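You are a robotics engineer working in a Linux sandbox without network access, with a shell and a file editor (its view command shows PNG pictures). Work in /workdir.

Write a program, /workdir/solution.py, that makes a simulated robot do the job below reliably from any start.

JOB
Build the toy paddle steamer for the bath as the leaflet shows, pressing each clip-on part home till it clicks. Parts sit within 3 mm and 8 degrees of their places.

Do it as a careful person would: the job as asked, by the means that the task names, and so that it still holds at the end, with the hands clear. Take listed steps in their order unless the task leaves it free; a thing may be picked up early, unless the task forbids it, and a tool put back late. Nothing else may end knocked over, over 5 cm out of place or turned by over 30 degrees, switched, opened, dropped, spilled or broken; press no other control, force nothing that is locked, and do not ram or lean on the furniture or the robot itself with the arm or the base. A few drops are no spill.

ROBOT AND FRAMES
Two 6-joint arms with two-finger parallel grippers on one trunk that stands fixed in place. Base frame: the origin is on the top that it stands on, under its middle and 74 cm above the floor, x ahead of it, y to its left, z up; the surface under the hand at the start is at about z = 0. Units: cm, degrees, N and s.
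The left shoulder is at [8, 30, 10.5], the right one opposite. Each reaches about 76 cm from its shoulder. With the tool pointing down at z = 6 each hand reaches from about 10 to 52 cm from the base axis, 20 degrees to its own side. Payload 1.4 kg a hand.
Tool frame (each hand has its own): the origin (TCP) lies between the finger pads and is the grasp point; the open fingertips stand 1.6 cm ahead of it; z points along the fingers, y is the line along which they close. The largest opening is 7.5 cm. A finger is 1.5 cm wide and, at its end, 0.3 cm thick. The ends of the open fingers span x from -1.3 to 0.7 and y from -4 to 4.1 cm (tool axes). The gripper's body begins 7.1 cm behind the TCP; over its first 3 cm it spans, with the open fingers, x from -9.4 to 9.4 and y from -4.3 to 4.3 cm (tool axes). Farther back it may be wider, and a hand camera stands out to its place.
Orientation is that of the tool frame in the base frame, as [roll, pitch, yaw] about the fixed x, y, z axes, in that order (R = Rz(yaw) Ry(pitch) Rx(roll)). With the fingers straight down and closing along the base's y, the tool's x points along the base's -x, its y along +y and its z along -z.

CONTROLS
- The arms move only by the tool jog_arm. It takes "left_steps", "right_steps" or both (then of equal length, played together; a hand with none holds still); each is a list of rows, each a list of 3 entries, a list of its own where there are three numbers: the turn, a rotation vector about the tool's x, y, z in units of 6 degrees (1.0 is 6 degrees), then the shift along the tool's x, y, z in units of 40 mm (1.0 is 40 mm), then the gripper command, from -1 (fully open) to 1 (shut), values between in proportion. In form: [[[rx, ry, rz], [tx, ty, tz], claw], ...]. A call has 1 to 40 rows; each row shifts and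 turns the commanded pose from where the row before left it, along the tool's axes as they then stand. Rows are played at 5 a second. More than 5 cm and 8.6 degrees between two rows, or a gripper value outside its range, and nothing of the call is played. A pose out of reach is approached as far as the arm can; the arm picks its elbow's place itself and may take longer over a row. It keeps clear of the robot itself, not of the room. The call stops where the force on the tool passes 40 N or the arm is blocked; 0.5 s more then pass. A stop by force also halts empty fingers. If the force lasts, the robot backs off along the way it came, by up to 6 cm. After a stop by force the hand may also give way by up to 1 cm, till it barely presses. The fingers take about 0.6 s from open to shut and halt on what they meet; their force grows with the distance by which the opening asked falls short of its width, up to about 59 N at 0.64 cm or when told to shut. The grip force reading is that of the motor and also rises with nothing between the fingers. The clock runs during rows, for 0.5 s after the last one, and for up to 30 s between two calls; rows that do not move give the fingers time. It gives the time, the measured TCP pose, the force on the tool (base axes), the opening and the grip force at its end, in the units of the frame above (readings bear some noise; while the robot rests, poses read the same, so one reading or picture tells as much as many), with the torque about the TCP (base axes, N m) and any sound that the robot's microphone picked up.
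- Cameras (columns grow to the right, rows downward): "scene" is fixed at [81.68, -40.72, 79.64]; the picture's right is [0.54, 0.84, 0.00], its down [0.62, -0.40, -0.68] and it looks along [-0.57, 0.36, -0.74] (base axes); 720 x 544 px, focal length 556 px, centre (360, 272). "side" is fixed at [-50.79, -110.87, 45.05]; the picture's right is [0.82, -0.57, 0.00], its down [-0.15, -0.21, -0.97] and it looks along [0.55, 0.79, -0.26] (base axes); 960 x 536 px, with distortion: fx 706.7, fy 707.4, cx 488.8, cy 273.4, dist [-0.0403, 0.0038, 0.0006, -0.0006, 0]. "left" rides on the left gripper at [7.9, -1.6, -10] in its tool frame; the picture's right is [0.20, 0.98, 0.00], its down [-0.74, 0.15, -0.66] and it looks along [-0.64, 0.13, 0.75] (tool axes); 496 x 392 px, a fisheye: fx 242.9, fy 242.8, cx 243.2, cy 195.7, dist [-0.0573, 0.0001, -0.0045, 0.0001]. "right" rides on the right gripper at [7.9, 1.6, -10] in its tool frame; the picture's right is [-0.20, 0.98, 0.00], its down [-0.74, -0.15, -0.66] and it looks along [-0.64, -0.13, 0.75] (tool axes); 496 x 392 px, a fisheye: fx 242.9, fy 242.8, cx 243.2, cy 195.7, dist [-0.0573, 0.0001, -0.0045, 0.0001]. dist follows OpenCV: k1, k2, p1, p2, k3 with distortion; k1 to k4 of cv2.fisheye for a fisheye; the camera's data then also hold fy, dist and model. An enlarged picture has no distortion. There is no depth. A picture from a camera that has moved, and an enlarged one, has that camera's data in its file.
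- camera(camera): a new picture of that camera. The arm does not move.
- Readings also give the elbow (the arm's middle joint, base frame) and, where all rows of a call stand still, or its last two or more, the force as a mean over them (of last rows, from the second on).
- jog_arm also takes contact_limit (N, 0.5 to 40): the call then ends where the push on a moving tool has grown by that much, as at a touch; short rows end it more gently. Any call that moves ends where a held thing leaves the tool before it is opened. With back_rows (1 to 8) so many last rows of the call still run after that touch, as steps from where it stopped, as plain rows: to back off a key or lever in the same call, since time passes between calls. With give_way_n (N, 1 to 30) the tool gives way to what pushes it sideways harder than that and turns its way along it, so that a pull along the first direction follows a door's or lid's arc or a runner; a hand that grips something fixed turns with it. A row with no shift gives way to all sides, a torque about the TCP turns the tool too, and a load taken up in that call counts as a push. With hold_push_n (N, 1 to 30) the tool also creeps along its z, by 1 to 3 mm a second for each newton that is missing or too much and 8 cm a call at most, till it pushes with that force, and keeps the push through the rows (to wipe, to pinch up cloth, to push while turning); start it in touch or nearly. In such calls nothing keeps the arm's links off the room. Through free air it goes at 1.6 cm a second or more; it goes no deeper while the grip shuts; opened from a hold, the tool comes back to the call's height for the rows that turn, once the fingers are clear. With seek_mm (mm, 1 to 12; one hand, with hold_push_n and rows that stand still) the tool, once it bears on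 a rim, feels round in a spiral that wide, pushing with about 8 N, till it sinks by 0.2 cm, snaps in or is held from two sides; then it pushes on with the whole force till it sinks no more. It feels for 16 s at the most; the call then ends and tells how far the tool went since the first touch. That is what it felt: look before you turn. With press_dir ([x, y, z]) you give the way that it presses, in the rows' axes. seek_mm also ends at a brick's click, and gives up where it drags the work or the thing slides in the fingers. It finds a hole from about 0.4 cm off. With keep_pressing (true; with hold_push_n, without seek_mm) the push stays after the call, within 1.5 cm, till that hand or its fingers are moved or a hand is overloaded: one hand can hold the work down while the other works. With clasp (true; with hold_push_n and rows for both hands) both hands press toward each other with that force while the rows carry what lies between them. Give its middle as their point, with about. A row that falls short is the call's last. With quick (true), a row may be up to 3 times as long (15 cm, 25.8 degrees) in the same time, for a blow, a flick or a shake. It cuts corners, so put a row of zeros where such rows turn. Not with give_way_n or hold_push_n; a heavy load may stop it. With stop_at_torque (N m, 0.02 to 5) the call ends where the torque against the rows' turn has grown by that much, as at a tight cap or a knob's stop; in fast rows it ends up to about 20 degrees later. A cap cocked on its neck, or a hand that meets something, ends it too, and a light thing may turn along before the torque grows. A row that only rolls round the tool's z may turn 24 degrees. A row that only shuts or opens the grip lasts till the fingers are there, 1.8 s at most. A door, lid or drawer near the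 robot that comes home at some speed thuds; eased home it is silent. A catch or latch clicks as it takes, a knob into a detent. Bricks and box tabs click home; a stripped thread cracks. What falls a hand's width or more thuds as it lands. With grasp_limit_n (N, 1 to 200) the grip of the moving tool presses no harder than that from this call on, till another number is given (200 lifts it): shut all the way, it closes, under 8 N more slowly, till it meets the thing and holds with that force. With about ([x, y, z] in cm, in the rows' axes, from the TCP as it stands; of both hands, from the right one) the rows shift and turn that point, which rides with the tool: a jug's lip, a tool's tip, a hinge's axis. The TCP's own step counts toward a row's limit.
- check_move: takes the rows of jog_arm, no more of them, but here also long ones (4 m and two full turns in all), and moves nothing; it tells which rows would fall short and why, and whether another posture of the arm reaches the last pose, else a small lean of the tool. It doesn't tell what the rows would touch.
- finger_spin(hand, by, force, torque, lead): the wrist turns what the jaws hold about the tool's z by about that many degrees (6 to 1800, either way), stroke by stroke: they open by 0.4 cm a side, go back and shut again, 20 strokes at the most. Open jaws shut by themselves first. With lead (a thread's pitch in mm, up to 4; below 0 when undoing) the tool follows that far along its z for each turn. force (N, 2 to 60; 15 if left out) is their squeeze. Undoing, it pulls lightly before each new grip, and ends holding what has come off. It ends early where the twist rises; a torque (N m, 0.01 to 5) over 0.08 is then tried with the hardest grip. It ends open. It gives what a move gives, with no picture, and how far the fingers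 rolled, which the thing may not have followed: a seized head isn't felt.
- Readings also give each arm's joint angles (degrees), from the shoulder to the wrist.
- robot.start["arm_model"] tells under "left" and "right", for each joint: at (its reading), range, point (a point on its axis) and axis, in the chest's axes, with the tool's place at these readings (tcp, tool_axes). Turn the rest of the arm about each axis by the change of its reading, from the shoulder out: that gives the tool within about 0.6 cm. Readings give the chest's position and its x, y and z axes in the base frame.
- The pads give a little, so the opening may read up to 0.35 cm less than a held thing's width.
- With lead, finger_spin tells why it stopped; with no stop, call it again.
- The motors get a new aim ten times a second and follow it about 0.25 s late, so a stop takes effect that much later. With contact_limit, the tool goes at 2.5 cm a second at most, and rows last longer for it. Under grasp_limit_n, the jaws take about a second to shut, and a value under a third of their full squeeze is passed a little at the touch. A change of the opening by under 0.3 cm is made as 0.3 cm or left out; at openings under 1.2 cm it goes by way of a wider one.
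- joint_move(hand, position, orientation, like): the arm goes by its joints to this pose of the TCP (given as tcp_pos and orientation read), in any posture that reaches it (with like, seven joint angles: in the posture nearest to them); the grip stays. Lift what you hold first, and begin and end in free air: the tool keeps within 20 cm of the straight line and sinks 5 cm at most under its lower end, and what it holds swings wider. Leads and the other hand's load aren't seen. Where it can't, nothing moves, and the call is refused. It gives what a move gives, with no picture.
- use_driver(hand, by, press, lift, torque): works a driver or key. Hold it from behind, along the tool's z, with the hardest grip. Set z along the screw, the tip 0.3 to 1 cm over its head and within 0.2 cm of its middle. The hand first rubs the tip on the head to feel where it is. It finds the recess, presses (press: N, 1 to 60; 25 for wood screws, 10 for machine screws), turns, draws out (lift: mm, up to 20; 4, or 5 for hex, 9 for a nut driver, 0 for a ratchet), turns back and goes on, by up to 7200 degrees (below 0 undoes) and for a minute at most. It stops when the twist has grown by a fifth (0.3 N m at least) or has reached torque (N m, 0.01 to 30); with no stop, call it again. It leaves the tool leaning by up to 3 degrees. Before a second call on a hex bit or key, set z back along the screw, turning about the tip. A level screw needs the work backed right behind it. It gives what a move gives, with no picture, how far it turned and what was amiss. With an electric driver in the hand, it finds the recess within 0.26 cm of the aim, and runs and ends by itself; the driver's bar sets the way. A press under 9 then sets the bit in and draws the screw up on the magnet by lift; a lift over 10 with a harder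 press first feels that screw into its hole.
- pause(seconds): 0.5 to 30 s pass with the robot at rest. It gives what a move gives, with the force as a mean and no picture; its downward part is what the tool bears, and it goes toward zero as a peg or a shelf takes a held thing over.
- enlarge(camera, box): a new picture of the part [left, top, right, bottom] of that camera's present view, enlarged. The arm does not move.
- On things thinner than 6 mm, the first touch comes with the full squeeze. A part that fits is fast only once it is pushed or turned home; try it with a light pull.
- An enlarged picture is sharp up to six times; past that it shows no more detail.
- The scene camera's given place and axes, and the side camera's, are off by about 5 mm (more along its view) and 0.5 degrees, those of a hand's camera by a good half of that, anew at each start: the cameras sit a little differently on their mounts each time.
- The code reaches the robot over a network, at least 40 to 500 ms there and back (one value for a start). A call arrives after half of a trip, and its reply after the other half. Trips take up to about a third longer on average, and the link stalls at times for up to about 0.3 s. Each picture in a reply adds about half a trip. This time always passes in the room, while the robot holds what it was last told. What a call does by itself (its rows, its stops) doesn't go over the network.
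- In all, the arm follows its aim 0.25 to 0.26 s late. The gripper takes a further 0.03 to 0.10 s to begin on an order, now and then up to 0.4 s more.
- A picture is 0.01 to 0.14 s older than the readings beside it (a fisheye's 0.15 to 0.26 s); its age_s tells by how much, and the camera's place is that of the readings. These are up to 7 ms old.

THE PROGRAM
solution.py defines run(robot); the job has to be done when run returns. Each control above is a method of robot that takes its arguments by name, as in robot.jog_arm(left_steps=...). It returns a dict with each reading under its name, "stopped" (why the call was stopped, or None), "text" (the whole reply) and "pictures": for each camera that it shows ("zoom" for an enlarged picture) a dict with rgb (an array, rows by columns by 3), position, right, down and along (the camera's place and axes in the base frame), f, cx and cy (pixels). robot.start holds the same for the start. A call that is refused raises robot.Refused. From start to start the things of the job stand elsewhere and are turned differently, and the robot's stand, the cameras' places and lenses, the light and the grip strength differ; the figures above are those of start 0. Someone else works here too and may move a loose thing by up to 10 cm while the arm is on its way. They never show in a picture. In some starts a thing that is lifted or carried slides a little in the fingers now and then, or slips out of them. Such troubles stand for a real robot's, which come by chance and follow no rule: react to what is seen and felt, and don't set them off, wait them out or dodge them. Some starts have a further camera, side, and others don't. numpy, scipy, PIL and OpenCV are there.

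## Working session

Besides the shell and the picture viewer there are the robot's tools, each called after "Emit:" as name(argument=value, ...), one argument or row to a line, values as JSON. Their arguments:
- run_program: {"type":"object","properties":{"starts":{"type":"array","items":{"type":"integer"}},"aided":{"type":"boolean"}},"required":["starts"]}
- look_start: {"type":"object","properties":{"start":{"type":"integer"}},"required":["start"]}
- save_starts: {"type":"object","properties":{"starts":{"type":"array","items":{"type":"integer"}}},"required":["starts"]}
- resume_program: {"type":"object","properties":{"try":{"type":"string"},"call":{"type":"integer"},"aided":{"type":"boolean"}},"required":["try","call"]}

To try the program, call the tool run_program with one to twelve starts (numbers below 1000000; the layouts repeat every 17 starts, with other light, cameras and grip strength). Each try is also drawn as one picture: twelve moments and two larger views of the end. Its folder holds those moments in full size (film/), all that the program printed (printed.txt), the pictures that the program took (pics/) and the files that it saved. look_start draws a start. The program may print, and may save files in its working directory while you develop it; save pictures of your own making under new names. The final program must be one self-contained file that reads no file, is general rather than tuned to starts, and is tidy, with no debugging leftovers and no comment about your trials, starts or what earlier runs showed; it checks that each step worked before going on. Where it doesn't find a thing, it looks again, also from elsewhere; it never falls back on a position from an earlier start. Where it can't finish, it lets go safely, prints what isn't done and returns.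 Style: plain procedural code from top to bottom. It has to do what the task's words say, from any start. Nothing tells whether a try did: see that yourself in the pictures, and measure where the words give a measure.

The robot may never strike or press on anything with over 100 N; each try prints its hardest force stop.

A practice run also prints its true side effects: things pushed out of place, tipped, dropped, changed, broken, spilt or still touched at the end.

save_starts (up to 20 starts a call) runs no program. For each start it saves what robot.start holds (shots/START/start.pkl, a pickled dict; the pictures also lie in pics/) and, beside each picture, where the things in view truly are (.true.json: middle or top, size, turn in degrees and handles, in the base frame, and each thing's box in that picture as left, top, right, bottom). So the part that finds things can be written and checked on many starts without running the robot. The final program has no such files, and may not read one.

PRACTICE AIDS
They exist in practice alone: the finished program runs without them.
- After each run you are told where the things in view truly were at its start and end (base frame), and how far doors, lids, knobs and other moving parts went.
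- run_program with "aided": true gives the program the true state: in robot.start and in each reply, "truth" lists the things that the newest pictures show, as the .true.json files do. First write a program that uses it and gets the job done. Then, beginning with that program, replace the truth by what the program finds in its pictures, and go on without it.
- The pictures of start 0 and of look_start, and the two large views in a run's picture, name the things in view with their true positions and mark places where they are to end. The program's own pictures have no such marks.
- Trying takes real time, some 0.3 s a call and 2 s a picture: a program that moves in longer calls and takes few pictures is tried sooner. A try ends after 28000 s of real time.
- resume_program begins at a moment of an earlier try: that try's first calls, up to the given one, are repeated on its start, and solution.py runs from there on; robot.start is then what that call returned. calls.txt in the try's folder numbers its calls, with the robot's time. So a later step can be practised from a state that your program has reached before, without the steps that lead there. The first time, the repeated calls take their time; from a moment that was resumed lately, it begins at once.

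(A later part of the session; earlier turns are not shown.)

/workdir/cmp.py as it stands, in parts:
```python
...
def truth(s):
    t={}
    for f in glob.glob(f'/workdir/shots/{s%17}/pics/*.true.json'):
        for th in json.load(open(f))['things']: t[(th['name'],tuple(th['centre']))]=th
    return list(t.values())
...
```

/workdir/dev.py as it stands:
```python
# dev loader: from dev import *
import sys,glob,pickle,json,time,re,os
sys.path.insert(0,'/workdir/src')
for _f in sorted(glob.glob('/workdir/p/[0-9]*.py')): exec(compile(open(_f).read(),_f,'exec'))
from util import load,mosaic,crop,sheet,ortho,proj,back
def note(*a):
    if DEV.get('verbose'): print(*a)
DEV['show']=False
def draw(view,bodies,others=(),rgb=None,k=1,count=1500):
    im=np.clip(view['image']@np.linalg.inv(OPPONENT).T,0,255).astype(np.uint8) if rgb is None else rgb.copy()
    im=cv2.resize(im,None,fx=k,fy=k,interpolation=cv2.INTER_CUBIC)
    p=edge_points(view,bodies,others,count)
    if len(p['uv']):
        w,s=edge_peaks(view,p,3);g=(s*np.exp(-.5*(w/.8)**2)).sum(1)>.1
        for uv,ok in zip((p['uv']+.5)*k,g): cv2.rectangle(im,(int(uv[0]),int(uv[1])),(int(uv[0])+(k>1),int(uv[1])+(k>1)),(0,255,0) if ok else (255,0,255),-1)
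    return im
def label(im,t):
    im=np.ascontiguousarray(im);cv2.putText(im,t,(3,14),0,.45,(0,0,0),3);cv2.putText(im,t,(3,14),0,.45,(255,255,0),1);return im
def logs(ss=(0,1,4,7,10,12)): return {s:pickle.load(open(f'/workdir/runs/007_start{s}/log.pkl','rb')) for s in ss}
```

```bash
cd /workdir && cat > t21.py <<'E'
from cmp import *
ims=[]
for s in (1,2,3,5,8,12,14,15,16):
    im=cv2.imread(f'shots/{s}/pics/000_scene.png');ims.append(label(cv2.resize(im,(600,453)),str(s)))
cv2.imwrite('v/s.jpg',np.vstack([np.hstack(ims[i:i+3]) for i in (0,3,6)]))
print(sorted({t['name'] for s in range(17) for t in truth(s)}))
print(truth(3)[0])
E
python t21.py; cat lint.py; ls x; cat x/e3.py; grep -c . runs/016_start4/calls.txt; tail -3 runs/016_start4/calls.txt | cut -c1-300; grep -il "click\|sound" -r runs/0*/calls.txt runs/0*/log.txt runs/0*/printed.txt | head
```

```text
['ballast weight', 'boat cabin', 'boat deck', 'boat funnel', 'boat mast', 'cargo barrel', 'clockwork motor', 'life ring', 'lookout basket', 'paddle guard', 'paddle shaft', 'wheelhouse', 'wheelhouse roof', 'winding knob']
{'name': 'ballast weight', 'centre': [38.9, 33.0, 2.1], 'size': [2.6, 2.6, 2.4], 'yaw': 57.0, 'tilt': 0, 'foot_top_z': [0.9, 3.3], 'box': [260, 81, 303, 126]}
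# undefined global names / unused top-level names in solution.py
import ast,builtins,symtable,re
s=open('/workdir/solution.py').read();top=symtable.symtable(s,'s','exec')
G={x.get_name() for x in top.get_symbols() if x.is_assigned() or x.is_imported() or x.is_namespace()}|set(dir(builtins))
def walk(t):
    for x in t.get_symbols():
        if x.is_global() and x.is_referenced() and x.get_name() not in G: print('UNDEFINED',x.get_name(),'in',t.get_name())
    for c in t.get_children(): walk(c)
walk(top)
u=[n for n in G-set(dir(builtins)) if len(re.findall(r'\b'+n+r'\b',s))<2 and n!='run'];u and print('unused',u)
e1.py
e2.py
e3.py
e4.py
def run(robot):
    world = DEV["world"] = dict(arms={"left": dict(reply=robot.start)})
    ok = set_up(robot, world)
    note("done", ok, [p["kind"] for p in missing(world)])
    print("missing", [p["kind"] for p in missing(world)])
    for a in world["arms"].values(): a["robot"] = None
    world["robot"] = None
    pickle.dump(world, open("world.pkl", "wb"))
212
210 216.6 s enlarge
211 218.5 s jog_arm
212 218.6 s enlarge
```

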